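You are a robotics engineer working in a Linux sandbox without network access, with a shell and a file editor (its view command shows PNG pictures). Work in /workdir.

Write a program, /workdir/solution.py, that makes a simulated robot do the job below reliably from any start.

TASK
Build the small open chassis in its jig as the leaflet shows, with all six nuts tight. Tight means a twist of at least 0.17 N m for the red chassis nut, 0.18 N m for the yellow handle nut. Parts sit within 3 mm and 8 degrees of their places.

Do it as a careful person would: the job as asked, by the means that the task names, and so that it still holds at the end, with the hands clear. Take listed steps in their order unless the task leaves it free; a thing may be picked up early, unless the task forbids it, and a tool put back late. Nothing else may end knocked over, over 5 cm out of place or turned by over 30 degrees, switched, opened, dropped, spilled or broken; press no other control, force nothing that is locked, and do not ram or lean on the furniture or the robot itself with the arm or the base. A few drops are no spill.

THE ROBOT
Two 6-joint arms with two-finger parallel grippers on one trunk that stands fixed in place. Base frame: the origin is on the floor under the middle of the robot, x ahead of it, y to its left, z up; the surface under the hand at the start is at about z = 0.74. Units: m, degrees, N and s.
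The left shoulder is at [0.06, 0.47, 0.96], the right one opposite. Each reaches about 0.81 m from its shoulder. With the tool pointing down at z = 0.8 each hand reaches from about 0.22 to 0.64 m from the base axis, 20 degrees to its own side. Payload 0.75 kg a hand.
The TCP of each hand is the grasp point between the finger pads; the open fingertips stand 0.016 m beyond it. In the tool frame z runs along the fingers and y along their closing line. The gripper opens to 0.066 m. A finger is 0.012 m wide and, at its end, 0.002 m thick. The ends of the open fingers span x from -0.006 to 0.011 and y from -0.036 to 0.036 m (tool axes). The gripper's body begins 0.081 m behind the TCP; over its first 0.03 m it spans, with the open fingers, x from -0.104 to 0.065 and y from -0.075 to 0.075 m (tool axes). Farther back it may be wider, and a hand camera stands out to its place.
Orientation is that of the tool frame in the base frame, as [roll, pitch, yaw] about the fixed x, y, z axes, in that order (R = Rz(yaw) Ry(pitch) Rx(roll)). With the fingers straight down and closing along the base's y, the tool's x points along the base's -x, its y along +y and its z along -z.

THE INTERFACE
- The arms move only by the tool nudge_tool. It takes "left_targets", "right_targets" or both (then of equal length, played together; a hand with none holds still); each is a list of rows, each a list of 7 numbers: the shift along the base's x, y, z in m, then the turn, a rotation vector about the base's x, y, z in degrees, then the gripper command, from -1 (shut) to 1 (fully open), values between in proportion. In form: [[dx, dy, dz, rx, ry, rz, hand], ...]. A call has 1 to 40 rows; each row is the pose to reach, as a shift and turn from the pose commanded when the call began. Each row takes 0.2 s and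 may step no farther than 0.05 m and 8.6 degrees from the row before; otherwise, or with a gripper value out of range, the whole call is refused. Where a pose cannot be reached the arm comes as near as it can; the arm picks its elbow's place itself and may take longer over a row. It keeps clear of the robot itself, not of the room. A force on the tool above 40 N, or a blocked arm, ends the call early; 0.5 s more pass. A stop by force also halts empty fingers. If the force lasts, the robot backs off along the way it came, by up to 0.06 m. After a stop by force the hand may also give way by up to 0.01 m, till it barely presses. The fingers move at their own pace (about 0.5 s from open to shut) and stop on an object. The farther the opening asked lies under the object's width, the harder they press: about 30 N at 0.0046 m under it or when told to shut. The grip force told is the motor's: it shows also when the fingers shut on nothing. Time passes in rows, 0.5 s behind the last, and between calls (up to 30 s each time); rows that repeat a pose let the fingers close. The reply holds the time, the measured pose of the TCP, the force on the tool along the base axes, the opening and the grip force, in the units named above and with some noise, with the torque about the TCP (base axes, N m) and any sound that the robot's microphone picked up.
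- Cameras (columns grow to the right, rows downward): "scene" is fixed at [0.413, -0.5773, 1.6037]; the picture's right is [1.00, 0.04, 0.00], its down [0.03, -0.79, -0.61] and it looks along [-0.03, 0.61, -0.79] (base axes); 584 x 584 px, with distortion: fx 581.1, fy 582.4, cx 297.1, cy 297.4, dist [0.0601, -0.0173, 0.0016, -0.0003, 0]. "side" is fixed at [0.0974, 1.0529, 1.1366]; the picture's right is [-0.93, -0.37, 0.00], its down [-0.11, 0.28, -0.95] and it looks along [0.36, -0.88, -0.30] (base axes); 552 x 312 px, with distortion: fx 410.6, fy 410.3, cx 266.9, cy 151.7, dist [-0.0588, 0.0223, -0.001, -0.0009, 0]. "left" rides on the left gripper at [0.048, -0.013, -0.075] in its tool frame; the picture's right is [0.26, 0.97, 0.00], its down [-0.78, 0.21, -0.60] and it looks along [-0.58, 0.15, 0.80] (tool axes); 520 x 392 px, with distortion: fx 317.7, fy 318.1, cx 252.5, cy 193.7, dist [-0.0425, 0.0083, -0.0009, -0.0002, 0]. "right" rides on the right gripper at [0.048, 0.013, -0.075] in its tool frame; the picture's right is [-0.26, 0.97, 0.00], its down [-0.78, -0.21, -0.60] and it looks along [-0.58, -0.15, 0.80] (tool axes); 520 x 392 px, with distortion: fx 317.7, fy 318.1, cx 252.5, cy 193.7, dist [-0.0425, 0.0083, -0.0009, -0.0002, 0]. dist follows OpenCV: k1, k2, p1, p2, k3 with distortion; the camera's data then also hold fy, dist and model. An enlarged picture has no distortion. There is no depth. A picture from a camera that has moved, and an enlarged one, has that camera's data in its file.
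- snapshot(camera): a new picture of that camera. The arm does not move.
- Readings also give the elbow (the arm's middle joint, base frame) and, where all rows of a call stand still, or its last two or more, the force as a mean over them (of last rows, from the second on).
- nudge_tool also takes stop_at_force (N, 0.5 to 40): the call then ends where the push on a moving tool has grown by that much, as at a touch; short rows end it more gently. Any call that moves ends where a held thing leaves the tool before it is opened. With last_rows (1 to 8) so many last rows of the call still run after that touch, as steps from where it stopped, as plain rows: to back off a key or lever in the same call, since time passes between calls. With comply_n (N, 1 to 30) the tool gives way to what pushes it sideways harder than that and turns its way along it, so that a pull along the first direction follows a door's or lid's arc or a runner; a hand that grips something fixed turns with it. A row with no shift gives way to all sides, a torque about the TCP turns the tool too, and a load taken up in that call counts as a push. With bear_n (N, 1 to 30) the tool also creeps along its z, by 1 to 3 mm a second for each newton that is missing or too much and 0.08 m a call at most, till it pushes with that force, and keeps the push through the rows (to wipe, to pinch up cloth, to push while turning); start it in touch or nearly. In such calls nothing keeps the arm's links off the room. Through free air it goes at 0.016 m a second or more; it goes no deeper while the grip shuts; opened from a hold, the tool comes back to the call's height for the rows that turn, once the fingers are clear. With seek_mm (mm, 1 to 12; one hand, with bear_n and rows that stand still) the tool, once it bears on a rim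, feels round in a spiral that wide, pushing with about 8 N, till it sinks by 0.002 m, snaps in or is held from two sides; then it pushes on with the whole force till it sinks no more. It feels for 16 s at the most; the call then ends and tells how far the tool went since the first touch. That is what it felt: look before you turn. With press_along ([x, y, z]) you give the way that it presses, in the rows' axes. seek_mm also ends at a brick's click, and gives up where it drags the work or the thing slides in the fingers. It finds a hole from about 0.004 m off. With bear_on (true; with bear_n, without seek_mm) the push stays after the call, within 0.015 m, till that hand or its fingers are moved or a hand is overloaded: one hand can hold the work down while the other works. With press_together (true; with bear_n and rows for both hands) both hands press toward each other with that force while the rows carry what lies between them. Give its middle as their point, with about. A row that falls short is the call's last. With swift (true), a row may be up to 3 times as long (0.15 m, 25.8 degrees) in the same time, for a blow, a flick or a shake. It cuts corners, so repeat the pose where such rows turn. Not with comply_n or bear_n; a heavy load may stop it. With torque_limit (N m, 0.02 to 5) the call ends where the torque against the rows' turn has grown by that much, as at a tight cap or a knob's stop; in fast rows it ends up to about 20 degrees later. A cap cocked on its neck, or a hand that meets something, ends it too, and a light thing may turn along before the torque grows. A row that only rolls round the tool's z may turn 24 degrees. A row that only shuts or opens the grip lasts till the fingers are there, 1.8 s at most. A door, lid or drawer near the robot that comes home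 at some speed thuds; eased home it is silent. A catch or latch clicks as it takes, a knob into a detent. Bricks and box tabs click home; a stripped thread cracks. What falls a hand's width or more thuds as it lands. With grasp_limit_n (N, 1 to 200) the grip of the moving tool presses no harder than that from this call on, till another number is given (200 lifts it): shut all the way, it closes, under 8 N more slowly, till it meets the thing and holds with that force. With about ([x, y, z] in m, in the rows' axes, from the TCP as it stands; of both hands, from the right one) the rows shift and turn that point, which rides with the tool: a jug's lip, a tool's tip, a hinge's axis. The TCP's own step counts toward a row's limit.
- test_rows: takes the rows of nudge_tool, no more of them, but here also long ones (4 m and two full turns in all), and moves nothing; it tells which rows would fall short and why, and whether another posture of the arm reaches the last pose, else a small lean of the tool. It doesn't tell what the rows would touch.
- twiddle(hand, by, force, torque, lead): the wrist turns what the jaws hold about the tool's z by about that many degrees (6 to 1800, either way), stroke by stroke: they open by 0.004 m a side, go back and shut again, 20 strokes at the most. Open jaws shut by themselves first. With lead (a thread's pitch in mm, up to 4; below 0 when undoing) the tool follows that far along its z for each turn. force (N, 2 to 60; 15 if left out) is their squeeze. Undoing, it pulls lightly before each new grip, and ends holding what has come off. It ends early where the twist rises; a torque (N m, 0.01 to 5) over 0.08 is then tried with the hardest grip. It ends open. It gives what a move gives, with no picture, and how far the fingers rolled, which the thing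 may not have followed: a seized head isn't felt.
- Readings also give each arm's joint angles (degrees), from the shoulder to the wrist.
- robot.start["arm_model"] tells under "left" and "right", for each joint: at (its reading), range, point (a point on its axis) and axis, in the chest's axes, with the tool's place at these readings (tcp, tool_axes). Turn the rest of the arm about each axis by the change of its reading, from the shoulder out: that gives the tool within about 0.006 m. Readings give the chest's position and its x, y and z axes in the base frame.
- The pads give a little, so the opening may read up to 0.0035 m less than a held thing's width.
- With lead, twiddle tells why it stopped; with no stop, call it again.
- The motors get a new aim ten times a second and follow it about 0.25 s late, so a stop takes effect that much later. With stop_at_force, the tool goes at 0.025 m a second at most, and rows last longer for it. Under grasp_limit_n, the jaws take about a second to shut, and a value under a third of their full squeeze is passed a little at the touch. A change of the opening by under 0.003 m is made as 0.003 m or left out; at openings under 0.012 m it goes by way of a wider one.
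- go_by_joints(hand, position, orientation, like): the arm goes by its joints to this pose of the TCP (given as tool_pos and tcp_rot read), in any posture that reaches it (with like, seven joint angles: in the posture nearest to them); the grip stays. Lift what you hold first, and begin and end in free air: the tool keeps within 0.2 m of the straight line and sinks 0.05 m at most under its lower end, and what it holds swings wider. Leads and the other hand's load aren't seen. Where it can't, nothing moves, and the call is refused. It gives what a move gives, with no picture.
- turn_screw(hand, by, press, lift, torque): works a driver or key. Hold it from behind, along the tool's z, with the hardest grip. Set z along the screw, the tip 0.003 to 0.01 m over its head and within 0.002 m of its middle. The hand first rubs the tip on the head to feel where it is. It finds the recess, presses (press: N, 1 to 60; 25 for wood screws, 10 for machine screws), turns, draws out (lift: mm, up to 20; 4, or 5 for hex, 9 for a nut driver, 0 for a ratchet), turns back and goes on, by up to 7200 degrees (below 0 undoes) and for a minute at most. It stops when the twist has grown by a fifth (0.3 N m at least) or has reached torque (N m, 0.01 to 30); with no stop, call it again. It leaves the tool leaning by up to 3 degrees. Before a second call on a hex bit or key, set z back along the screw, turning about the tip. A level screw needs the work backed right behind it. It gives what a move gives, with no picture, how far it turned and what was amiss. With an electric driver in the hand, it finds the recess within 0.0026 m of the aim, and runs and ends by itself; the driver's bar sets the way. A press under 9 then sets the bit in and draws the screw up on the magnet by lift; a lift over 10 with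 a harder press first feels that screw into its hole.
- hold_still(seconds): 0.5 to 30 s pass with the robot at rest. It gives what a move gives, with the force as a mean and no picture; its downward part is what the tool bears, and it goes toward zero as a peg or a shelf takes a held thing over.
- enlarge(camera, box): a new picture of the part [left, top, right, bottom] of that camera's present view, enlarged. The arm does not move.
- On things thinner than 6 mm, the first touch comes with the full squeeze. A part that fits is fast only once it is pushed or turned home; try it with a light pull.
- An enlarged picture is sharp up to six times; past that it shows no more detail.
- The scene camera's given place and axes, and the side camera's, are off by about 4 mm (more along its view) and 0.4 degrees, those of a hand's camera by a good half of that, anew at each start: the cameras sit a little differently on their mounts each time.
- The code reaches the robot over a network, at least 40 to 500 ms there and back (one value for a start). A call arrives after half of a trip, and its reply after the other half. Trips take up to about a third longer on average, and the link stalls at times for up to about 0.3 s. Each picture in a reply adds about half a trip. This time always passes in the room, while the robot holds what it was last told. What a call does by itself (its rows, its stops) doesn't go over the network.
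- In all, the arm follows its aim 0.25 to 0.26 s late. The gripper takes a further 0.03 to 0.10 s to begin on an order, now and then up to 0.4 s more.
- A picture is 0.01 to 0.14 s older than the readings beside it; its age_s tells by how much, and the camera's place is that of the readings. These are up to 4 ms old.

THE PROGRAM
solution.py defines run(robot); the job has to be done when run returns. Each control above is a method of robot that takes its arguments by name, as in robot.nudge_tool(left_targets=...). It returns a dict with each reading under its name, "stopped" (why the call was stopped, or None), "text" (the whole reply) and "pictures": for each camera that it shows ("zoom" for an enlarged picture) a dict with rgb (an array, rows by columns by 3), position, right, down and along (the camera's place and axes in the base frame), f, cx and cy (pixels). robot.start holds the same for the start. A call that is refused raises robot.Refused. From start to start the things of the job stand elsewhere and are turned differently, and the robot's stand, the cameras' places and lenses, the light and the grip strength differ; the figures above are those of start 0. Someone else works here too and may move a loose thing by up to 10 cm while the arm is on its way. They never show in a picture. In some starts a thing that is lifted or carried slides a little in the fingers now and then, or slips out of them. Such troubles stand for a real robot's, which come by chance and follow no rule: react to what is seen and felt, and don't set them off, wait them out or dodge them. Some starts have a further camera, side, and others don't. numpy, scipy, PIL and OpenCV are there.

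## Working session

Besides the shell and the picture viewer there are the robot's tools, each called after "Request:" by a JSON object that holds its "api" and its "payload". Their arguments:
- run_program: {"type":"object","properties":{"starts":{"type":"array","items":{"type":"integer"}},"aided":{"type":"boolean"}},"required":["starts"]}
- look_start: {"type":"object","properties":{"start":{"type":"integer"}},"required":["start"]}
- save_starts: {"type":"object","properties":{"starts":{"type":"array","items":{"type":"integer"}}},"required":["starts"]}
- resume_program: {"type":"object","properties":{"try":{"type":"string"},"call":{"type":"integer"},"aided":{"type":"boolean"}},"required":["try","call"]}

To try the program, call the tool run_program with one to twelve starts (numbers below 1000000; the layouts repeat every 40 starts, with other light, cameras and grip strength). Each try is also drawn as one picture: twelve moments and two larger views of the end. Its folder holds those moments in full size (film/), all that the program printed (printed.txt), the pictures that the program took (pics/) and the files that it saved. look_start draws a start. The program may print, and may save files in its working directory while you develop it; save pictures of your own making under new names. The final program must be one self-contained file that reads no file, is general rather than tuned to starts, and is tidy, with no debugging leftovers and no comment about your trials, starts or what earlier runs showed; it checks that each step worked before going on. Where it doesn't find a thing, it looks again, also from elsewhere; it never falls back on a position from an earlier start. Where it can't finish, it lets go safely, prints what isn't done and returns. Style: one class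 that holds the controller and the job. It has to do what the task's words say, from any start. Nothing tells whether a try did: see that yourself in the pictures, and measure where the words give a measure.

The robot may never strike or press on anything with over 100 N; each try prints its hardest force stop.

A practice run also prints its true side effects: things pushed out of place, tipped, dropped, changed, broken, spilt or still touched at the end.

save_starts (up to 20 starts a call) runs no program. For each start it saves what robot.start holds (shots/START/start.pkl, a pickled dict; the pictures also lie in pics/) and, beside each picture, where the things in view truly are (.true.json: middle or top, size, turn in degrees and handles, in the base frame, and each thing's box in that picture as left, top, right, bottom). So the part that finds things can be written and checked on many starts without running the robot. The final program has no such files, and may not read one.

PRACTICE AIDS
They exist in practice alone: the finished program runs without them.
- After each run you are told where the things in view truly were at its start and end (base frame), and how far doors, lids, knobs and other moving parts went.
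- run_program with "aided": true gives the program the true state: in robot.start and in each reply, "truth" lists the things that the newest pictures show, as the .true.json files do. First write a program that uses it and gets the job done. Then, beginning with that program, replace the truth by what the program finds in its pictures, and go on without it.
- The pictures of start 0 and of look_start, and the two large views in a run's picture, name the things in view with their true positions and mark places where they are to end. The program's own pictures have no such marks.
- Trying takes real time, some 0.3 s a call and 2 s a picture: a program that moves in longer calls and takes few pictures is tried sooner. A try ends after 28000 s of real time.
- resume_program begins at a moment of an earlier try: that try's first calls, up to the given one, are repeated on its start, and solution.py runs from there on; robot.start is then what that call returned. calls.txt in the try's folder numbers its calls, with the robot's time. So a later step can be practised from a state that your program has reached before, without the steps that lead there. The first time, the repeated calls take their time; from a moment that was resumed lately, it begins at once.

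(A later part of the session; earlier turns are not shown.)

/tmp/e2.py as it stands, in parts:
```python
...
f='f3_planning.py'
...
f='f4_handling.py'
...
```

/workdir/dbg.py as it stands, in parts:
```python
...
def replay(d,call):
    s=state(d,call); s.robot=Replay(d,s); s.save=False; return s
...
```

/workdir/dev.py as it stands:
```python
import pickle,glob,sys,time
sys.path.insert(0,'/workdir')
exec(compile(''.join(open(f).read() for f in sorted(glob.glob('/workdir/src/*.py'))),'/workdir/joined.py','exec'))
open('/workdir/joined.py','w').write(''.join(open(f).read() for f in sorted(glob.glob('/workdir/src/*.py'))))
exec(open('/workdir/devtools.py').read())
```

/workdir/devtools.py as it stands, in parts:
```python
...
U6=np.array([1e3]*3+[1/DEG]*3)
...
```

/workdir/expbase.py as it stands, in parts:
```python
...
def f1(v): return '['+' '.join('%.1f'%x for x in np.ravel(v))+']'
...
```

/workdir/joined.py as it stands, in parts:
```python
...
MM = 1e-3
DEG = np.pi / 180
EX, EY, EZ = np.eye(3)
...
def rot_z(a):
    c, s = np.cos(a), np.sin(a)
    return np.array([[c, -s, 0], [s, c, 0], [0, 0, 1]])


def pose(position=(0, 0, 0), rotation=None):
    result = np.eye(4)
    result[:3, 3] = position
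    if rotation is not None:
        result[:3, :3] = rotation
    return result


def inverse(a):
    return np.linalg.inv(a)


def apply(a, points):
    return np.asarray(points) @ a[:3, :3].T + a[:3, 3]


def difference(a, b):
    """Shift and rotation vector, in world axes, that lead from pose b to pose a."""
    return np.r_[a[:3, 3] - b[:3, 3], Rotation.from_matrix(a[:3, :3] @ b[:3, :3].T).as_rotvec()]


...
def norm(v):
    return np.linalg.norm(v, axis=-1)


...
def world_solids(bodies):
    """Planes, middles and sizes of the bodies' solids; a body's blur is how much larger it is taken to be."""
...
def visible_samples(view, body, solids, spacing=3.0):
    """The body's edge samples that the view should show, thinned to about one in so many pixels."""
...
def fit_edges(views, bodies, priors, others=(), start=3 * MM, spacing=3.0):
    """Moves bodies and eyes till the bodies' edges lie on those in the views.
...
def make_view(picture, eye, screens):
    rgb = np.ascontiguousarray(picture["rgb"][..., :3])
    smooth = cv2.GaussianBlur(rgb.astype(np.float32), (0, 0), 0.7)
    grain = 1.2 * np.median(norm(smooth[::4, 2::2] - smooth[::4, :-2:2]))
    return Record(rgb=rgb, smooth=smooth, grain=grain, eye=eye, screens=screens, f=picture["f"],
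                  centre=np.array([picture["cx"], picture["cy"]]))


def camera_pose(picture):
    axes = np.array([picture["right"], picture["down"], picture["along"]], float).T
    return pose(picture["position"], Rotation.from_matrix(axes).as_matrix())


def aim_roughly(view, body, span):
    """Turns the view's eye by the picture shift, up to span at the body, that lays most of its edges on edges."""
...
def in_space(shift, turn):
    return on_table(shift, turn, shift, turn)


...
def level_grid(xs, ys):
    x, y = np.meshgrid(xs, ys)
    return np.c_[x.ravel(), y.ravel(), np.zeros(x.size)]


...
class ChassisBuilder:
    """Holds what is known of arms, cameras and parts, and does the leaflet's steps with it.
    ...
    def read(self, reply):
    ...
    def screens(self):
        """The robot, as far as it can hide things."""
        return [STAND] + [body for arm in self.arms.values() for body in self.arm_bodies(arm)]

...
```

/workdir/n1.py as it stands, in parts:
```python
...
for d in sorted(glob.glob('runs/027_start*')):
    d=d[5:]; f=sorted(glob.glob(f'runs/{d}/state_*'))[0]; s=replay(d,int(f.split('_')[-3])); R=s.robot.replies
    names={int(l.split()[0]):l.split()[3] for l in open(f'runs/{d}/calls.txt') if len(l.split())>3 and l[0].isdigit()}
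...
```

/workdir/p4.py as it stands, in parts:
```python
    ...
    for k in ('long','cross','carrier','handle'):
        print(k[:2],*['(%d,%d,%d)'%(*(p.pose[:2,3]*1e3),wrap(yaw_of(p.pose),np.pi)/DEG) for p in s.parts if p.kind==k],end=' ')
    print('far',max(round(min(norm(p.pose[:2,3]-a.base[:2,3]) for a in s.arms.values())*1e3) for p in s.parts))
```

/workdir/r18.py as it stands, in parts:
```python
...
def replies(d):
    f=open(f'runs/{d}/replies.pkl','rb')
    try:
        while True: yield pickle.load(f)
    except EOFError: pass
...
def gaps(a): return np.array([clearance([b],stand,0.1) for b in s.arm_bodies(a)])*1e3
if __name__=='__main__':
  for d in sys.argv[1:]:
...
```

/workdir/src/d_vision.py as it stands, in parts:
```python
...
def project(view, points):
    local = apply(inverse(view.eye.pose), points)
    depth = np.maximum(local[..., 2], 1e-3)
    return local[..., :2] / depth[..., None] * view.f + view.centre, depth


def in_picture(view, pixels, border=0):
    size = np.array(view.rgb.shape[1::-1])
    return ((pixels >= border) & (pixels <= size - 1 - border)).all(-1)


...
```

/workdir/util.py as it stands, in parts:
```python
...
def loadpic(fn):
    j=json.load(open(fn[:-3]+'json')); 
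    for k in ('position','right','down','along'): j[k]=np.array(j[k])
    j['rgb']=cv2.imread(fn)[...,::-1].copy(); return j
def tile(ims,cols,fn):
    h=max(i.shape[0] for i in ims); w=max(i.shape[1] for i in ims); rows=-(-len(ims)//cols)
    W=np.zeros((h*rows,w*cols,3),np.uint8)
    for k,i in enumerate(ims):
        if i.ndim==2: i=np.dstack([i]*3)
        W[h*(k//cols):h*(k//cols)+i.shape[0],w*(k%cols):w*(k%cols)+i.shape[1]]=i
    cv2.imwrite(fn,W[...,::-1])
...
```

View /tmp/v.png

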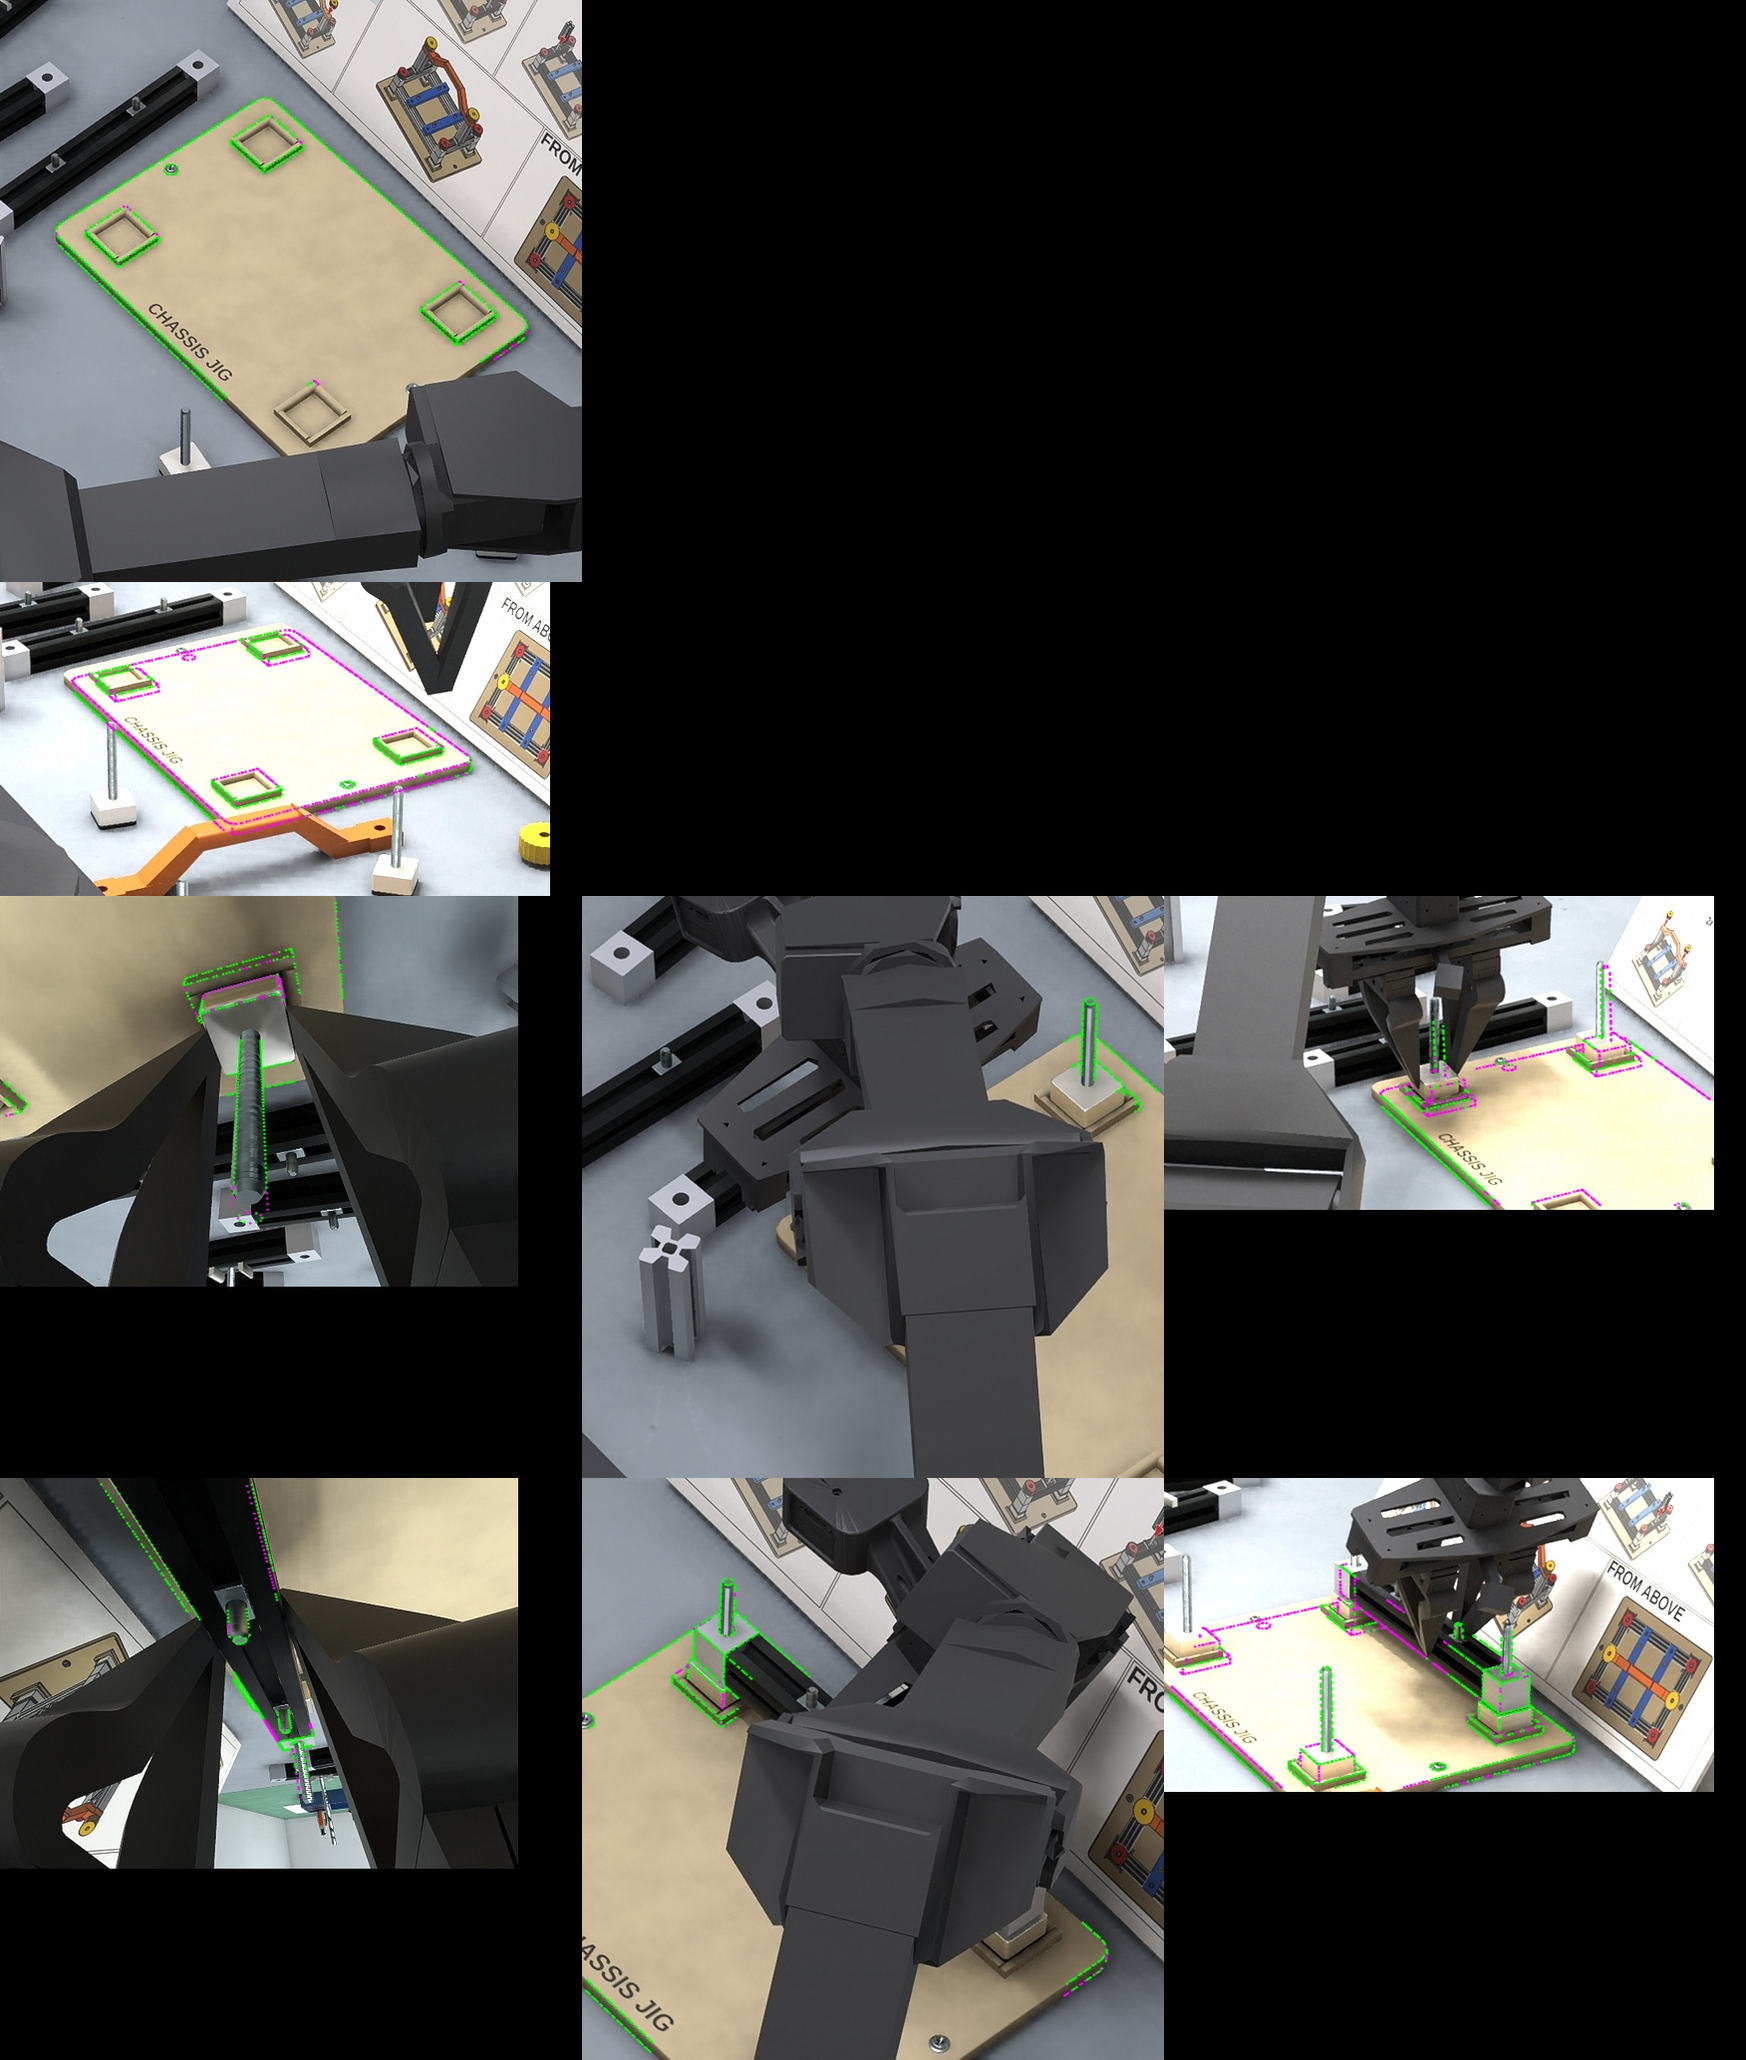

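```bash
cd /workdir && sed -n 100,260p src/d_vision.py; cat src/d_vision2.py
```

```text
    else:
        return np.ones(rgb.shape[:-1], np.float32)
    return np.clip(value / 0.35, 0, 1)


def find_steps(samples, reach, count=4):
    """Searches across each sample for steps in colour; adds their offsets (pixels) and their merits."""
    half = int(np.ceil(reach)) + 3
    offsets = np.arange(-half, half + 1)
    spots = (samples.pixels[:, None] + offsets[:, None] * samples.normal[:, None]).astype(np.float32)
    run = samples.normal[:, None, ::-1].astype(np.float32) * np.float32([1.2, -1.2])
    colour = sum(cv2.remap(samples.view.smooth, spots + k * run, None, cv2.INTER_LINEAR, borderMode=cv2.BORDER_REPLICATE)
                 for k in (-1, 0, 1)) / 3
    slope = norm(colour[:, 2:] - colour[:, :-2])
    before, middle, after = slope[:, 1:-3], slope[:, 2:-2], slope[:, 3:-1]
    inner, outer = colour[:, 1:-5], colour[:, 5:-1]
    contrast = np.maximum(middle - samples.view.grain, 0) / (25 + colour[:, 3:-3].mean(-1))
    merit = contrast ** 2 / (contrast ** 2 + 0.1 ** 2) * (middle >= before) * (middle > after)
    for paint in np.unique(samples.paint[samples.paint != ANY]):
        rows = samples.paint == paint
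        inside, outside = inner[rows], outer[rows]
        if paint == DARKER:
            fit = inside.sum(-1) < outside.sum(-1)
        else:
            beyond = paint_match(paint, outside)
            if paint == BLACK:
                beyond = inside.sum(-1) > outside.sum(-1)
            fit = paint_match(paint, inside) * np.where(samples.crease[rows, None], beyond, 1 - 0.7 * beyond)
        merit[rows] *= 0.03 + 0.97 * fit
    place = offsets[3:-3] + np.clip(0.5 * (after - before) / np.maximum(2 * middle - before - after, 1e-6), -0.5, 0.5)
    best = np.argsort(-merit, axis=1)[:, :count]
    samples.offset = np.take_along_axis(place, best, 1)
    samples.merit = np.take_along_axis(merit, best, 1)


def match_steps(samples, spread):
    """Soft match of samples to their steps: misfit (pixels), trust in it, and the samples' world points."""
    world = apply(samples.body.pose, samples.local)
    slid = ((project(samples.view, world)[0] - samples.pixels) * samples.normal).sum(1)
    gaps = samples.offset - slid[:, None]
    odds = samples.merit * np.exp(-0.5 * (gaps / spread[:, None]) ** 2)
    total = odds.sum(1)
    return (odds * gaps).sum(1) / (total + 1e-12), total / (total + 0.2), world


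def fit_edges(views, bodies, priors, others=(), start=3 * MM, spacing=3.0):
    """Moves bodies and eyes till the bodies' edges lie on those in the views.

    priors: (thing, expected pose, its covariance) for each body or eye that may move; others only hide things.
    Leaves on each of these its covariance, and on each body the share and number of samples that were found."""
    slot = {id(thing): 6 * k for k, (thing, _, _) in enumerate(priors)}
    width = start
    while True:
        last = width < 0.3 * MM
        screens = [world_solids([*bodies, *others, *view.screens]) for view in views]
        sets = [visible_samples(view, body, solids, spacing if width < 1.5 * MM else 2 * spacing)
                for view, solids in zip(views, screens) for body in bodies]
        sets = [s for s in sets if len(s.pick)]
        for samples in sets:
            find_steps(samples, np.clip(2.5 * width * samples.scale.mean(), 3, 70))
        for shrink in (1.0, 0.85, 0.7, 0.6, 0.5):
            matrix, vector = np.zeros((6 * len(priors),) * 2), np.zeros(6 * len(priors))
            for thing, expected, covariance in priors:
                span = slice(slot[id(thing)], slot[id(thing)] + 6)
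                matrix[span, span] = np.linalg.inv(covariance)
                vector[span] = matrix[span, span] @ difference(expected, thing.pose)
            for samples in sets:
                spread = np.maximum(width * shrink * samples.scale, 0.8)
                samples.misfit, samples.trust, world = match_steps(samples, spread)
                eye = samples.view.eye
                tilt = (samples.normal * (samples.pixels - samples.view.centre)).sum(1) / samples.view.f
                push = (np.c_[samples.normal, -tilt] * samples.scale[:, None]) @ eye.pose[:3, :3].T
                free = [(thing, sign) for thing, sign in ((samples.body, 1), (eye, -1)) if id(thing) in slot]
                if not free:
                    continue
                rows = np.hstack([sign * np.c_[push, np.cross(world - thing.pose[:3, 3], push)] for thing, sign in free])
                index = np.concatenate([slot[id(thing)] + np.arange(6) for thing, _ in free])
                weight = samples.weight * samples.trust / (spread ** 2 + (0.25 * MM * samples.scale) ** 2)
                matrix[np.ix_(index, index)] += rows.T @ (rows * weight[:, None])
                vector[index] += rows.T @ (weight * samples.misfit)
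            step = np.linalg.solve(matrix, vector)
            for thing, _, _ in priors:
                thing.pose = moved(thing.pose, step[slot[id(thing)]:slot[id(thing)] + 6])
        if last:
            break
        width *= 0.5
    covariance = np.linalg.inv(matrix)
    for thing, _, _ in priors:
        span = slice(slot[id(thing)], slot[id(thing)] + 6)
        thing.covariance = covariance[span, span]
    for thing in [*bodies, *(v.eye for v in views)]:
        own = [s for s in sets if thing is s.body or thing is s.view.eye]
        thing.seen = sum((s.weight * s.trust).sum() for s in own)
        thing.match = thing.seen / (sum(s.weight.sum() for s in own) + 5)
    return sets


def make_view(picture, eye, screens):
    rgb = np.ascontiguousarray(picture["rgb"][..., :3])
    smooth = cv2.GaussianBlur(rgb.astype(np.float32), (0, 0), 0.7)
    grain = 1.2 * np.median(norm(smooth[::4, 2::2] - smooth[::4, :-2:2]))
    return Record(rgb=rgb, smooth=smooth, grain=grain, eye=eye, screens=screens, f=picture["f"],
                  centre=np.array([picture["cx"], picture["cy"]]))


def camera_pose(picture):
    axes = np.array([picture["right"], picture["down"], picture["along"]], float).T
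    return pose(picture["position"], Rotation.from_matrix(axes).as_matrix())


def aim_roughly(view, body, span):
    """Turns the view's eye by the picture shift, up to span at the body, that lays most of its edges on edges."""
    samples = visible_samples(view, body, None, 4)
    if len(samples.pick) < 10:
        return
    reach = int(span * samples.scale.mean())
    slopes = cv2.Sobel(view.smooth, -1, 1, 0), cv2.Sobel(view.smooth, -1, 0, 1)
    sector = np.round(np.arctan2(samples.normal[:, 1], samples.normal[:, 0]) / np.pi * 8).astype(int) % 8
    votes = np.zeros((2 * reach + 1,) * 2, np.float32)
    for k in range(8):
        edges = np.pad(cv2.GaussianBlur(edge_strength(view.smooth, slopes, k * np.pi / 8), (0, 0), 2.0), reach)
        for (u, v), weight in zip(samples.pixels[sector == k].round().astype(int), samples.weight[sector == k]):
            votes += weight * edges[v:v + 2 * reach + 1, u:u + 2 * reach + 1]
    down, right = (np.array(np.unravel_index(votes.argmax(), votes.shape)) - reach) / view.f
    view.eye.pose = moved(view.eye.pose, np.r_[0, 0, 0, view.eye.pose[:3, :3] @ [down, -right, 0]])


def edge_strength(image, slopes, angle):
    """From 0 to 1, how clearly the image steps along the given direction."""
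    c, s = np.float32(np.cos(angle)), np.float32(np.sin(angle))
    along, across = norm(slopes[0] * c + slopes[1] * s), norm(slopes[1] * c - slopes[0] * s)
    contrast = np.maximum(along - across, 0) / (25 + image.mean(-1))
    return contrast / (contrast + 0.5)


def plan_view(view, height, xs, ys):
    """The view laid flat on a level plane; rows run along xs, columns along ys. Also tells which cells it holds."""
    points = np.stack(np.broadcast_arrays(xs[:, None], ys[None], height), -1)
    pixels, depth = project(view, points)
    image = cv2.remap(view.smooth, pixels.astype(np.float32), None, cv2.INTER_LINEAR, borderMode=cv2.BORDER_REPLICATE)
    return image, in_picture(view, pixels) & (depth > 0.02)


def box_corners(body):
    return apply(body.pose, list(itertools.product(*zip(body.shape.low, body.shape.high))))


def on_table(shift, turn, height=1e-5, tilt=1e-5):
    """The covariance of a pose that is free mainly in the table's plane."""
    return np.diag([shift, shift, height, tilt, tilt, turn]) ** 2


def in_space(shift, turn):
    return on_table(shift, turn, shift, turn)


def lying_doubt(part, shift, turn):
    """The covariance of a loose part's pose; one that is not level may be off in height and tilt, too."""
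    return on_table(shift, turn, 1.5 * MM, 5 * DEG) if tilt_of(part.pose) > DEG else on_table(shift, turn)


# ---------------------------------------------------------------- searching for parts

def search_maps(view, scale):
    """Sharp and blunt maps of the view's edges in eight directions, maps of its paints, and hints where to search."""
    def widened(image, size):
        size = 2 * max(1, int(round(size * scale))) + 1
        return cv2.dilate(image.astype(np.float32), cv2.getStructuringElement(cv2.MORPH_ELLIPSE, (size, size)))
    slopes = cv2.Sobel(view.smooth, -1, 1, 0), cv2.Sobel(view.smooth, -1, 0, 1)
    edges = np.array([edge_strength(view.smooth, slopes, k * np.pi / 8) for k in range(8)])
    paints = np.array([paint_match(paint, view.smooth) for paint in PAINTS], np.float32)
    hints = [widened(paint, 3 * MM) > 0.5 for paint in paints]
    busy = cv2.GaussianBlur(edges.max(0), (0, 0), 8 * MM * scale)
    hints[ANY] = busy > 0.07 + np.percentile(busy, 15)
    return Record(sharp=np.array([cv2.GaussianBlur(e, (0, 0), 0.4 * MM * scale) for e in edges]), paints=paints, hints=hints,
                  blunt=np.array([cv2.GaussianBlur(widened(e, MM), (0, 0), 0.7 * MM * scale) for e in edges]))


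def boundless(view):
    """The same view as if its picture had no border."""
    return Record(eye=view.eye, f=view.f, centre=view.centre + 5000, rgb=np.broadcast_to(0, (10000, 10000)))


def template_scores(view, edges, paints, body, shifts):
    """How well the body's edges and paints fit maps of the view, for each shift of it."""
    scale = view.f * MM / norm(view.eye.pose[:3, 3] - body.pose[:3, 3])
    samples = visible_samples(boundless(view), body, world_solids([body]), scale * len(body.shape.point) / 200)
    height, width = view.rgb.shape[:2]
    local = apply(inverse(view.eye.pose) @ body.pose, samples.local).T.astype(np.float32)
    x, y, z = local[:, None] + (shifts @ view.eye.pose[:3, :3]).T.astype(np.float32)[..., None]
    u, v = (a / z * np.float32(view.f) + np.float32(centre + 0.5) for a, centre in zip((x, y), view.centre))
    inside = (u > 8) & (u < width - 8) & (v > 8) & (v < height - 8)
    index = np.where(inside, v.astype(np.int32) * width + u.astype(np.int32), 8 * width + 8)
    sector = np.round(np.arctan2(samples.normal[:, 1], samples.normal[:, 0]) / np.pi * 8).astype(int) % 8
    inward = np.round(-samples.normal * min(2.5 * scale, 7)).astype(int) @ [1, width]
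    paint = paints.take(index + (samples.paint * height * width + inward))
    fits = edges.take(index + sector * height * width) * (0.1 + 0.9 * paint) * inside
    return fits @ samples.weight / (samples.weight.sum() + 2)


def level_grid(xs, ys):
    x, y = np.meshgrid(xs, ys)
    return np.c_[x.ravel(), y.ravel(), np.zeros(x.size)]


def yaw_step(part):
    """The turn about its core that moves a part's far end by a millimetre."""
    return MM / norm((apply(part.pose, part.shape.cloud) - core_of(part))[:, :2]).max()


def snap(view, maps, part, span, swing):
    """Shifts a part by up to span and turns it till its end has moved by up to swing, to where it fits the view best."""
    steps, centre, options = np.arange(-span, span + MM / 2, MM), pose(core_of(part)), []
    shifts = level_grid(steps, steps)
    for yaw in np.arange(-swing, swing + MM / 2, 1.5 * MM) / MM * yaw_step(part):
        turned = centre @ pose(rotation=rot_z(yaw)) @ inverse(centre) @ part.pose
        scores = template_scores(view, maps.sharp, maps.paints, new_body(part.kind, turned), shifts)
        options.append((scores.max(), pose(shifts[scores.argmax()]) @ turned))
    part.pose = max(options, key=lambda option: option[0])[1]


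def search(view, maps, name, rest, spots, solids, count):
    """The likeliest poses of a part that lies in a resting pose with its core over one of the spots."""
    cores = spots + apply(rest.pose, KINDS[name].core)
    pixels = project(view, cores)[0]
    keep = np.nonzero(in_picture(view, pixels, 4))[0]
    keep = keep[maps.hints[KINDS[name].paint][tuple(pixels[keep, ::-1].astype(int).T)]]
    spots = spots[keep[~hidden(cores[keep], view.eye.pose[:3, 3], solids)]]
    yaws = np.arange(0, 2 * np.pi / rest.turns, 3.5 * yaw_step(new_body(name, rest.pose)))
    scores, tiles = np.zeros((len(spots), len(yaws))), np.floor(spots[:, :2] / 0.11) @ [1, 100]
    for tile in np.unique(tiles):
        middle = spots[tiles == tile].mean(0)
        for k, yaw in enumerate(yaws):
            body = new_body(name, pose(middle, rot_z(yaw)) @ rest.pose)
            scores[tiles == tile, k] = template_scores(view, maps.blunt, maps.paints, body, spots[tiles == tile] - middle)
    found, best = [], scores.max(1)
    while len(found) < count and best.max(initial=0) > 0.33:
        k = best.argmax()
        found.append(new_body(name, pose(spots[k], rot_z(yaws[scores[k].argmax()])) @ rest.pose))
        snap(view, maps, found[-1], 12 * MM, 10.5 * MM)
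        best[norm(spots - spots[k]) < 0.018] = 0
    return found


def sureness(part):
    """A fitted part's match, which counts for less where little of it was seen."""
    return part.match * part.seen / (part.seen + 20)


def agreement(views, part, others, doubt=2 * MM):
    """How well a part matches in all the views that should show it, each of which may be a little off."""
    seen, weight = 0.0, 10.0
    for view in views:
        if in_picture(view, project(view, box_corners(part))[0]).any():
            twin = new_body(part.kind, part.pose)
            sets = fit_edges([view], [twin], [(twin, part.pose, on_table(doubt, 1.5 * DEG))], others, doubt)
            seen, weight = seen + twin.seen, weight + sum(samples.weight.sum() for samples in sets)
    return seen / weight
```

```bash
cd /workdir && for d in runs/*; do n=$(ls $d/pics 2>/dev/null | wc -l); [ $n -gt 20 ] && echo -n "$(basename $d):$(ls $d/pics/000_side.png 2>/dev/null | wc -l) "; done; echo; head -20 runs/040_start66/calls.txt | cut -c1-150; cat util.py | head -30
```

```text
037_start170:0 038_start20:1 038_start21:1 038_start22:1 038_start23:1 038_start24:1 038_start25:1 038_start26:1 038_start27:1 038_start28:1 038_start29:1 038_start30:1 038_start31:1 040_start101:1 040_start21:1 040_start60:1 040_start61:1 040_start62:1 040_start66:1 
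1 0.8 s go_by_joints
2 0.8 s enlarge
3 2.1 s go_by_joints
4 2.2 s enlarge
5 11.2 s nudge_tool
6 16.8 s nudge_tool
7 16.9 s enlarge
8 17.0 s enlarge
9 17.7 s enlarge
10 17.9 s enlarge
11 18.1 s enlarge
12 18.1 s enlarge
13 27.4 s nudge_tool
14 29.0 s nudge_tool
15 29.0 s enlarge
16 33.7 s nudge_tool
17 34.0 s enlarge
18 41.1 s nudge_tool
19 41.1 s enlarge
20 46.6 s nudge_tool
import numpy as np, cv2, json, pickle, glob
def proj(p,X):
    X=np.asarray(X,float)-np.asarray(p['position'])
    z=X@np.asarray(p['along']); x=X@np.asarray(p['right'])/z; y=X@np.asarray(p['down'])/z
    if p.get('dist') is not None:
        k1,k2,p1,p2,k3=p['dist']; r=x*x+y*y; g=1+r*(k1+r*(k2+r*k3))
        x,y=x*g+2*p1*x*y+p2*(r+2*x*x), y*g+p1*(r+2*y*y)+2*p2*x*y
    return np.stack([p['f']*x+p['cx'],p.get('fy',p['f'])*y+p['cy']],-1)
def ortho(p,z=0.748,x0=0.15,x1=0.85,y0=-0.6,y1=0.7,res=0.002):
    xs=np.arange(x1,x0,-res); ys=np.arange(y1,y0,-res)
    X,Y=np.meshgrid(xs,ys,indexing='ij'); uv=proj(p,np.stack([X,Y,np.full_like(X,z)],-1)).astype(np.float32)
    return cv2.remap(p['rgb'],uv[...,0],uv[...,1],cv2.INTER_LINEAR)
def loadpic(fn):
    j=json.load(open(fn[:-3]+'json')); 
    for k in ('position','right','down','along'): j[k]=np.array(j[k])
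    j['rgb']=cv2.imread(fn)[...,::-1].copy(); return j
def tile(ims,cols,fn):
    h=max(i.shape[0] for i in ims); w=max(i.shape[1] for i in ims); rows=-(-len(ims)//cols)
    W=np.zeros((h*rows,w*cols,3),np.uint8)
    for k,i in enumerate(ims):
        if i.ndim==2: i=np.dstack([i]*3)
        W[h*(k//cols):h*(k//cols)+i.shape[0],w*(k%cols):w*(k%cols)+i.shape[1]]=i
    cv2.imwrite(fn,W[...,::-1])
def plot(panels,fn,w=900,h=220,cols=2):
    ims=[]; C=[(200,0,0),(0,140,0),(0,0,220),(200,120,0),(160,0,160),(0,150,150),(0,0,0)]
    for title,series in panels:
        im=np.full((h,w,3),255,np.uint8)
        series=[(np.arange(len(s)),np.asarray(s,float)) if not isinstance(s,tuple) else (np.asarray(s[0],float),np.asarray(s[1],float)) for s in series]
        x0=min(s[0].min() for s in series);x1=max(s[0].max() for s in series);y0=min(s[1].min() for s in series);y1=max(s[1].max() for s in series)+1e-9
        for k in range(5):
```

```bash
cd /workdir && cat > c1.py <<'E'
from dbg import *
def first_state(d):
    fs=sorted(glob.glob(f'runs/{d}/state_*'),key=lambda f:int(f.split('state_')[1].split('_')[0])); return int(fs[0].split('state_')[1].split('_')[0])
def setup(d):
    s=replay(d,first_state(d)); s.say=lambda *a:None; s.parts=[]
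    final={k:e.pose for k,e in s.eyes.items()}
    zs=[c for c in sorted(s.robot.pics) if c<30]
    side=loadpic(f'runs/{d}/pics/000_side.png')
    c=[c for c in zs if norm(loadpic(s.robot.pics[c])['position']-side['position'])<1e-3][0]
    ChassisBuilder.read(s,s.robot.replies[max(k for k in s.robot.replies if k<c)])
    return s,c,camera_pose(side),final['side']
if __name__=='__main__':
  for d in sys.argv[1:]:
    d=os.path.basename(d)
    s,c,given,final=setup(d); p=loadpic(s.robot.pics[c]); out=[]
    def trial(shift,doubt,start,aim=0.02):
        eye=Record(pose=given@shift); v=make_view(p,eye,s.screens()); aim_roughly(v,s.jig,aim)
        fit_edges([v],[s.jig],[(eye,eye.pose,doubt)],[s.leaflet],start); return eye
    e0=trial(pose(),in_space(5*MM,.45*DEG),4*MM)
    es=[trial(pose(EZ*z*MM,rot_z(r*DEG)),in_space(10*MM,.7*DEG),4*MM,0.03) for z in (0,-20,20) for r in (0,-1,1)]
    b=max(es,key=lambda e:e.match)
    print(d,c,'%.2f'%e0.match,' '.join('%.2f'%e.match for e in es),f1(difference(inverse(given)@b.pose,pose())*U6),f1(difference(inverse(b.pose)@final,pose())*U6),flush=True)
E
OMP_NUM_THREADS=1 python3 c1.py runs/038* runs/040*
```

```text
038_start20 11 0.63 0.63 0.62 0.63 0.65 0.65 0.63 0.65 0.66 0.62 [14.7 -18.9 3.6 -1.1 -1.0 -1.1] [-15.8 16.0 0.1 0.6 0.6 0.7]
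038_start21 11 0.66 0.66 0.66 0.66 0.66 0.66 0.66 0.66 0.66 0.66 [5.1 0.7 -8.5 0.1 -0.3 -0.3] [-0.1 0.4 0.1 0.0 0.0 -0.0]
038_start22 12 0.64 0.64 0.64 0.64 0.64 0.64 0.64 0.64 0.64 0.64 [-2.6 -2.9 1.1 -0.2 -0.2 -0.1] [0.0 0.1 0.1 0.0 -0.0 -0.0]
038_start23 12 0.66 0.66 0.66 0.66 0.66 0.66 0.66 0.66 0.66 0.66 [1.8 1.7 -8.9 -0.2 0.3 -0.0] [-0.1 0.1 0.2 0.0 0.0 -0.0]
038_start24 11 0.71 0.71 0.71 0.71 0.71 0.71 0.71 0.71 0.71 0.71 [1.8 0.3 -1.7 -0.3 -0.3 0.1] [-0.1 0.1 0.1 0.0 0.0 0.0]
038_start25 12 0.59 0.59 0.59 0.59 0.59 0.59 0.59 0.59 0.59 0.59 [-5.6 -5.3 3.5 -0.3 -0.3 -0.2] [0.1 0.1 0.2 0.0 -0.0 0.0]
038_start26 11 0.67 0.66 0.66 0.66 0.66 0.66 0.66 0.66 0.66 0.66 [8.2 -1.9 9.5 0.0 0.2 0.3] [0.2 -0.5 -0.7 -0.0 -0.0 -0.0]
038_start27 11 0.68 0.68 0.68 0.68 0.68 0.68 0.68 0.68 0.68 0.68 [-1.0 -1.0 6.8 -0.2 0.5 0.1] [0.0 0.0 0.0 0.0 -0.0 0.0]
038_start28 11 0.61 0.61 0.61 0.61 0.61 0.61 0.61 0.61 0.61 0.61 [3.2 1.2 -1.0 0.1 -0.2 -0.1] [-0.3 0.1 0.1 0.0 0.0 -0.0]
038_start29 11 0.66 0.66 0.66 0.66 0.66 0.66 0.66 0.66 0.66 0.66 [1.8 0.1 -1.7 0.1 -0.2 -0.2] [-0.0 -0.0 -0.0 -0.0 0.0 0.0]
038_start30 11 0.71 0.71 0.71 0.71 0.71 0.71 0.71 0.71 0.71 0.71 [15.8 5.3 -10.6 0.0 -0.3 -0.2] [-0.5 -0.2 -0.1 -0.0 0.0 0.0]
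038_start31 10 0.69 0.69 0.69 0.69 0.69 0.69 0.69 0.69 0.69 0.69 [13.4 -7.8 11.0 0.0 -0.4 -0.1] [-0.5 0.2 0.2 0.0 0.0 -0.0]
040_start101 12 0.68 0.68 0.68 0.68 0.68 0.68 0.68 0.68 0.68 0.68 [-3.4 -0.6 2.4 -0.4 -0.2 0.0] [0.0 0.0 -0.0 0.0 -0.0 -0.0]
040_start21 11 0.66 0.66 0.66 0.66 0.66 0.66 0.66 0.66 0.66 0.66 [5.2 0.6 -8.7 0.1 -0.3 -0.3] [-0.1 0.1 0.2 0.0 0.0 -0.0]
040_start60 11 0.76 0.76 0.76 0.75 0.76 0.76 0.76 0.76 0.76 0.76 [9.3 -14.6 -1.4 -0.3 0.2 -0.1] [-3.8 7.1 1.1 0.3 0.1 -0.0]
040_start61 11 0.68 0.68 0.68 0.68 0.68 0.68 0.68 0.68 0.68 0.68 [0.4 0.3 2.9 -0.2 -0.1 -0.1] [0.0 -0.1 -0.1 -0.0 -0.0 0.0]
040_start62 11 0.71 0.71 0.71 0.71 0.71 0.71 0.71 0.71 0.71 0.71 [-11.4 3.3 -8.4 -0.0 0.1 0.0] [0.2 -0.0 0.1 -0.0 -0.0 0.0]
040_start66 10 0.35 0.36 0.36 0.36 0.31 0.31 0.36 0.36 0.38 0.36 [-11.6 -3.2 7.0 -0.4 0.5 -0.1] [40.6 19.9 -17.4 0.9 -1.6 0.7]
```

```bash
cd /workdir && grep -n "def overlay" -A12 devtools.py; cat > c2.py <<'E'
from c1 import *
s,c,given,final=setup(sys.argv[1]); p=loadpic(s.robot.pics[c]); ims=[]
print(s.jig.pose, s.jig.match)
def show(v):
    im=cv2.resize(v.rgb,None,fx=1.6,fy=1.6); sm=visible_samples(v,s.jig,world_solids([s.jig,s.leaflet,*v.screens]),3)
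    for u,w in sm.pixels: cv2.circle(im,(int(u*1.6),int(w*1.6)),1,(255,0,255),-1)
    ims.append(im)
eye=Record(pose=given); v=make_view(p,eye,s.screens()); show(v)
aim_roughly(v,s.jig,0.02); show(v)
fit_edges([v],[s.jig],[(eye,eye.pose,in_space(10*MM,.7*DEG))],[s.leaflet],4*MM); show(v); print(eye.match)
eye.pose=given; fit_edges([v],[s.jig],[(eye,eye.pose,in_space(10*MM,.7*DEG))],[s.leaflet],8*MM); show(v); print(eye.match)
tile(ims,2,'/tmp/v.png')
E
OMP_NUM_THREADS=1 python3 c2.py 040_start66
```

```text
10:def overlay(view,sets,k=1):
11-    im=cv2.resize(view.rgb,None,fx=k,fy=k,interpolation=cv2.INTER_CUBIC)
12-    for s in sets:
13-        if s.view is not view: continue
14-        px=(project(view,apply(s.body.pose,s.local))[0]+0.5)*k-0.5
15-        for p,t in zip(px,getattr(s,'trust',np.ones(len(px)))):
16-            cv2.circle(im,(int(round(p[0]*16)),int(round(p[1]*16))),10,(0,255,0) if t>0.4 else (255,0,255),-1,cv2.LINE_AA,4)
17-    return im
18-NAMES={'chassis foot':'foot','long black rail':'long','black cross rail':'cross','silver upright':'upright','blue board carrier':'carrier','orange carrying handle':'handle','red chassis nut':'red','yellow handle nut':'yellow'}
19-def true_bodies(things):
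20-    return [new_body(NAMES[t['name']],pose([*t['centre'][:2],0.74],rot_z(t['yaw']*DEG))) for t in things if t['name'] in NAMES]
21-_logf=[None]
22-def log(*a):
[[ 1.    0.01  0.    0.43]
 [-0.01  1.   -0.   -0.1 ]
 [-0.    0.    1.    0.74]
 [ 0.    0.    0.    1.  ]] 0.7408141468064087
0.3584868831987545
0.35841419720937157
```

View /tmp/v.png

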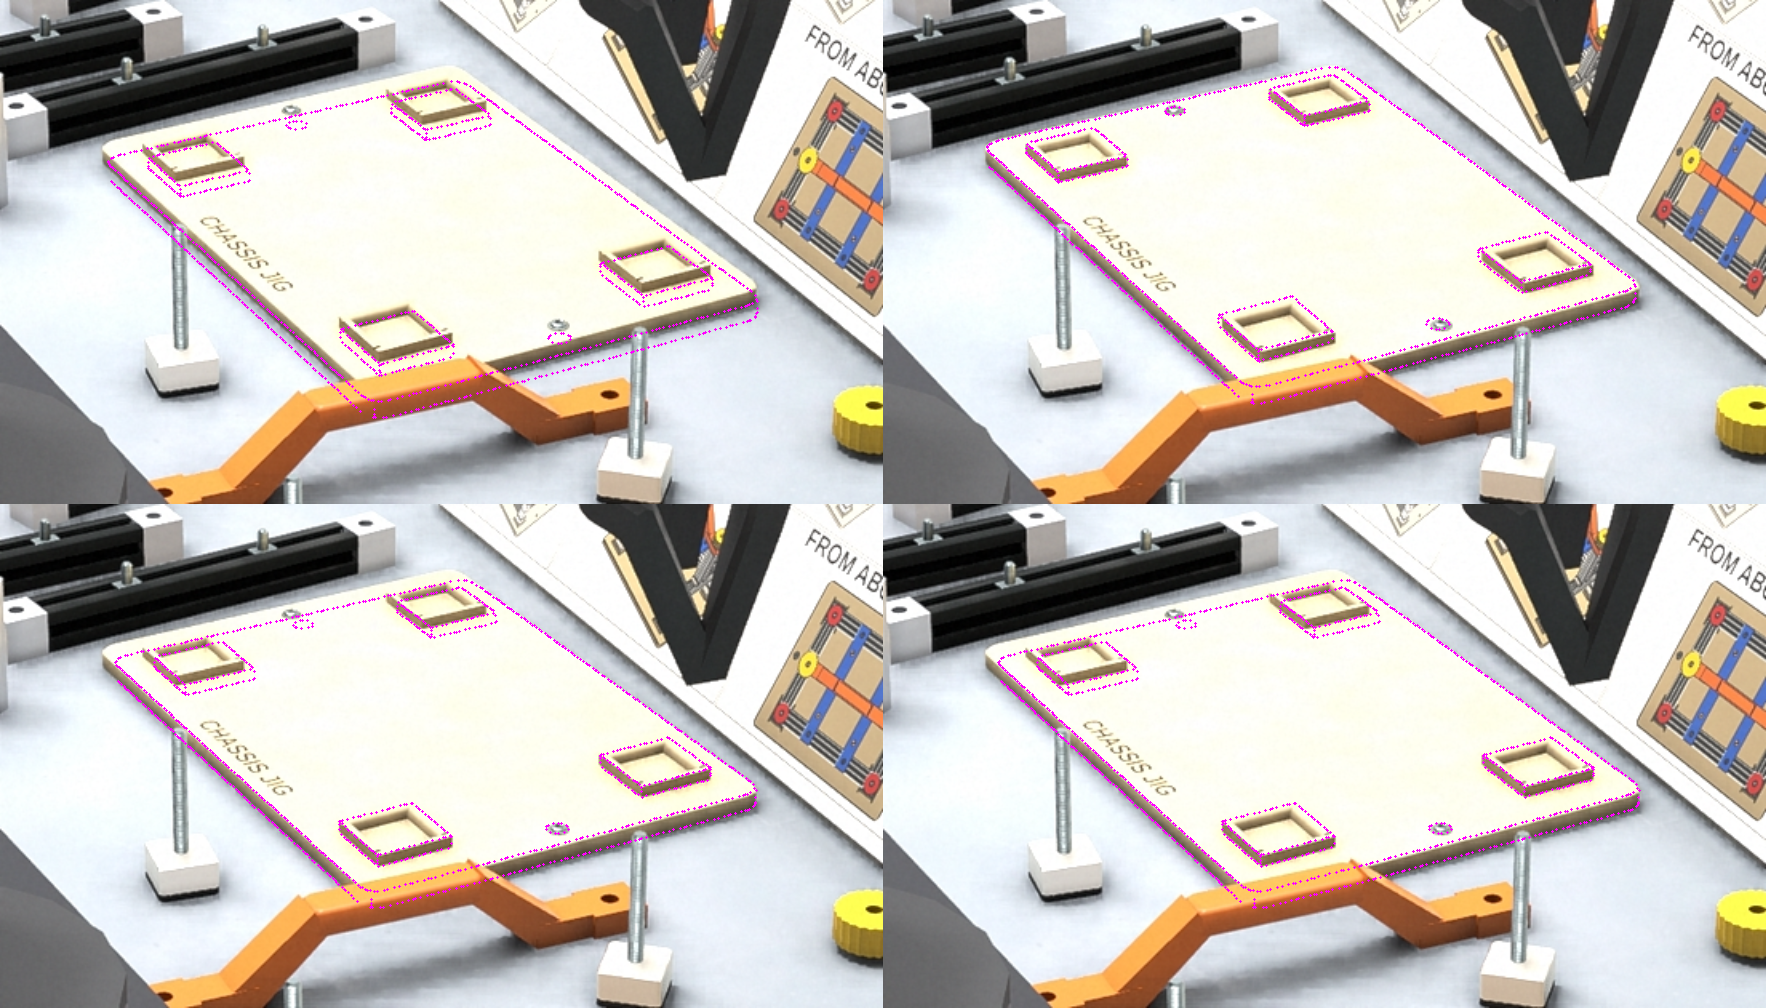

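```bash
cd /workdir && sed -n 72,103p src/d_vision.py; grep -n "WOOD" src/*.py; cat > c3.py <<'E'
from c1 import *
for d in sorted(glob.glob('runs/03[78]*')+glob.glob('runs/040*')):
    d=os.path.basename(d)
    s=replay(d,first_state(d)); out=[]
    for c in sorted(s.robot.pics)[2:16]:
        p=loadpic(s.robot.pics[c]); v=make_view(p,Record(pose=camera_pose(p)),[])
        px,dep=project(v,apply(s.jig.pose,level_grid((-.03,0,.03),(-.05,0,.05))+EZ*.008)); ok=in_picture(v,px)&(dep>0)
        if ok.sum()>4: out.append('%d,%d,%d'%tuple(np.median(v.rgb[tuple(px[ok,::-1].astype(int).T)],0)))
    print(d,' '.join(out))
E
OMP_NUM_THREADS=1 python3 c3.py
```

```text
    pixels, depth = project(view, world)
    keep = np.nonzero(shown & (depth > 0.02) & in_picture(view, pixels, 4))[0]
    if solids is not None and len(keep):
        keep = keep[~hidden(world[keep], origin, solids)]
    ahead = project(view, world[keep] + 0.1 * MM * shape.tangent[pick[keep]] @ body.pose[:3, :3].T)[0]
    aside = project(view, world[keep] + 0.1 * MM * outward[keep] @ body.pose[:3, :3].T)[0]
    run = unit(ahead - pixels[keep])
    normal = np.c_[run[:, 1], -run[:, 0]]
    normal *= np.where(((aside - pixels[keep]) * normal).sum(1) < 0, -1, 1)[:, None]
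    return Record(view=view, body=body, pick=pick[keep], local=local[keep], pixels=pixels[keep], normal=normal,
                  paint=shape.paint[pick[keep]], crease=crease[keep], weight=weight[keep], scale=view.f / depth[keep])


def paint_match(paint, rgb):
    """How well colours (0 to 255, last axis) fit a paint, from 0 to 1."""
    r, g, b = np.moveaxis(rgb + 8.0, -1, 0)
    if paint == RED:
        value = np.minimum(r / g - 1.33, (b / g - 0.68) * 4)
    elif paint == YELLOW:
        value = np.minimum(g / b - 1.55, (g / r - 0.62) * 5)
    elif paint == BLUE:
        value = b / r - 1.45
    elif paint == ORANGE:
        value = np.minimum(np.minimum(r / g - 1.3, g / b - 1.05), (0.7 - g / r) * 5) * 1.5
    elif paint == WOOD:
        value = np.minimum((r / b - 1.1) * 3, np.minimum((g / r - 0.72) * 5, 2.2 - r / b))
    elif paint in (BLACK, SLATE):
        value = ((80 if paint == BLACK else 120) - np.maximum(np.maximum(r, g), b)) / 60
    else:
        return np.ones(rgb.shape[:-1], np.float32)
    return np.clip(value / 0.35, 0, 1)

src/b_shapes.py:4:ANY, BLACK, SLATE, RED, YELLOW, BLUE, ORANGE, WOOD, DARKER = PAINTS = range(9)
src/c_parts.py:8:    add_rounded_block(shape, 90, 125, 0, JIG_TOP, 8, 1, WOOD)
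src/d_vision.py:96:    elif paint == WOOD:
src/f2_seeing.py:54:        wood = (paint_match(WOOD, image) * valid).astype(np.float32)
037_start170 100,107,108 160,150,117 180,164,131 43,44,44 114,118,111 188,174,141 155,147,119 167,155,126 45,46,46 113,119,112 156,143,115 161,151,119
038_start20 229,201,162 230,201,163 228,200,162 189,176,146 229,201,162 191,179,149 180,160,129 226,204,168 192,172,141 172,154,124 222,199,163 181,166,134 222,206,167 200,185,148
038_start21 235,217,163 237,219,164 238,218,163 203,188,142 236,217,163 204,189,144 172,157,120 215,198,154 186,171,130 213,196,151 186,171,133 211,194,149 180,164,125 215,198,151
038_start22 202,178,130 202,177,129 203,176,130 206,184,138 203,179,131 204,182,138 169,149,105 219,193,141 212,187,134 207,186,134 164,147,104 185,167,123 184,168,123 190,174,132
038_start23 227,204,153 226,205,154 227,205,153 231,226,177 228,205,155 231,224,176 199,182,143 210,196,156 232,217,171 220,205,163 216,202,160 225,209,166 222,202,158 245,226,178
038_start24 245,226,178 245,226,177 244,226,176 236,226,178 245,228,180 237,226,179 197,182,140 225,211,164 239,223,172 205,189,146 215,201,155 231,216,170 237,223,176 233,221,175
038_start25 182,166,133 181,167,134 183,166,135 172,162,142 183,165,133 172,163,143 146,139,114 171,168,142 173,167,141 145,141,115 169,165,138 196,180,147 188,175,141 185,172,140
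038_start26 255,237,182 255,238,181 255,237,182 234,216,175 255,236,183 235,215,173 240,210,165 255,239,188 235,208,164 220,194,153 216,191,149 228,201,158 201,180,146 227,209,169
038_start27 211,199,170 211,199,172 212,200,171 229,205,173 212,200,170 229,206,173 193,172,138 222,196,161 212,189,155 209,186,152 220,193,158 233,214,182 225,206,175 233,212,179
038_start28 199,193,164 199,192,162 198,192,163 180,173,144 199,192,164 180,171,145 208,192,160 231,210,179 239,219,184 184,168,138 189,174,144 148,145,124 159,158,136 174,171,145
038_start29 201,191,163 202,190,162 200,189,162 215,204,168 200,190,163 216,205,170 178,167,142 212,200,170 212,200,172 196,184,158 219,207,176 202,189,159 228,213,183 232,217,183
038_start30 241,217,173 240,217,172 241,218,175 213,188,148 237,215,172 214,188,147 196,180,144 205,189,151 227,209,168 202,187,148 219,203,162 184,166,133 216,195,156 195,176,140
038_start31 235,205,159 236,205,160 237,206,160 209,188,148 236,206,160 211,189,149 178,159,125 194,174,139 191,171,136 216,193,154 195,172,138 215,190,148 203,181,139 218,194,149
040_start101 196,173,137 196,173,135 195,172,134 184,166,131 196,173,137 186,165,131 171,149,114 167,147,115 150,133,103 178,156,121 137,120,92 164,143,112 159,139,106 179,157,123
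040_start21 235,217,163 237,219,164 238,218,163 203,188,142 236,217,163 204,189,145 190,174,132 204,189,145 201,184,141 206,191,147 178,163,125 205,189,144 166,153,115 173,160,121
040_start60 227,193,145 229,194,146 227,193,144 204,181,139 226,192,144 205,182,139 161,144,105 180,161,123 196,175,132 163,146,107 148,133,98 173,159,121 190,173,134 173,159,121
040_start61 199,171,131 199,172,132 200,174,132 203,175,133 199,174,130 204,176,133 179,154,114 196,167,127 172,149,112 188,161,123 169,146,109 179,154,116 182,159,121 187,165,126
040_start62 242,228,181 211,196,154 214,199,157 208,191,155 241,228,180 235,218,176 182,166,132 223,208,168 199,185,147 222,206,165 183,167,135 222,214,173 198,189,152 241,235,192
040_start66 208,189,158 209,190,157 209,191,157 255,255,245 207,189,158 254,254,243 177,163,134 220,206,169 224,208,169 218,203,166 202,187,152 202,187,153 217,203,167 222,208,173
```

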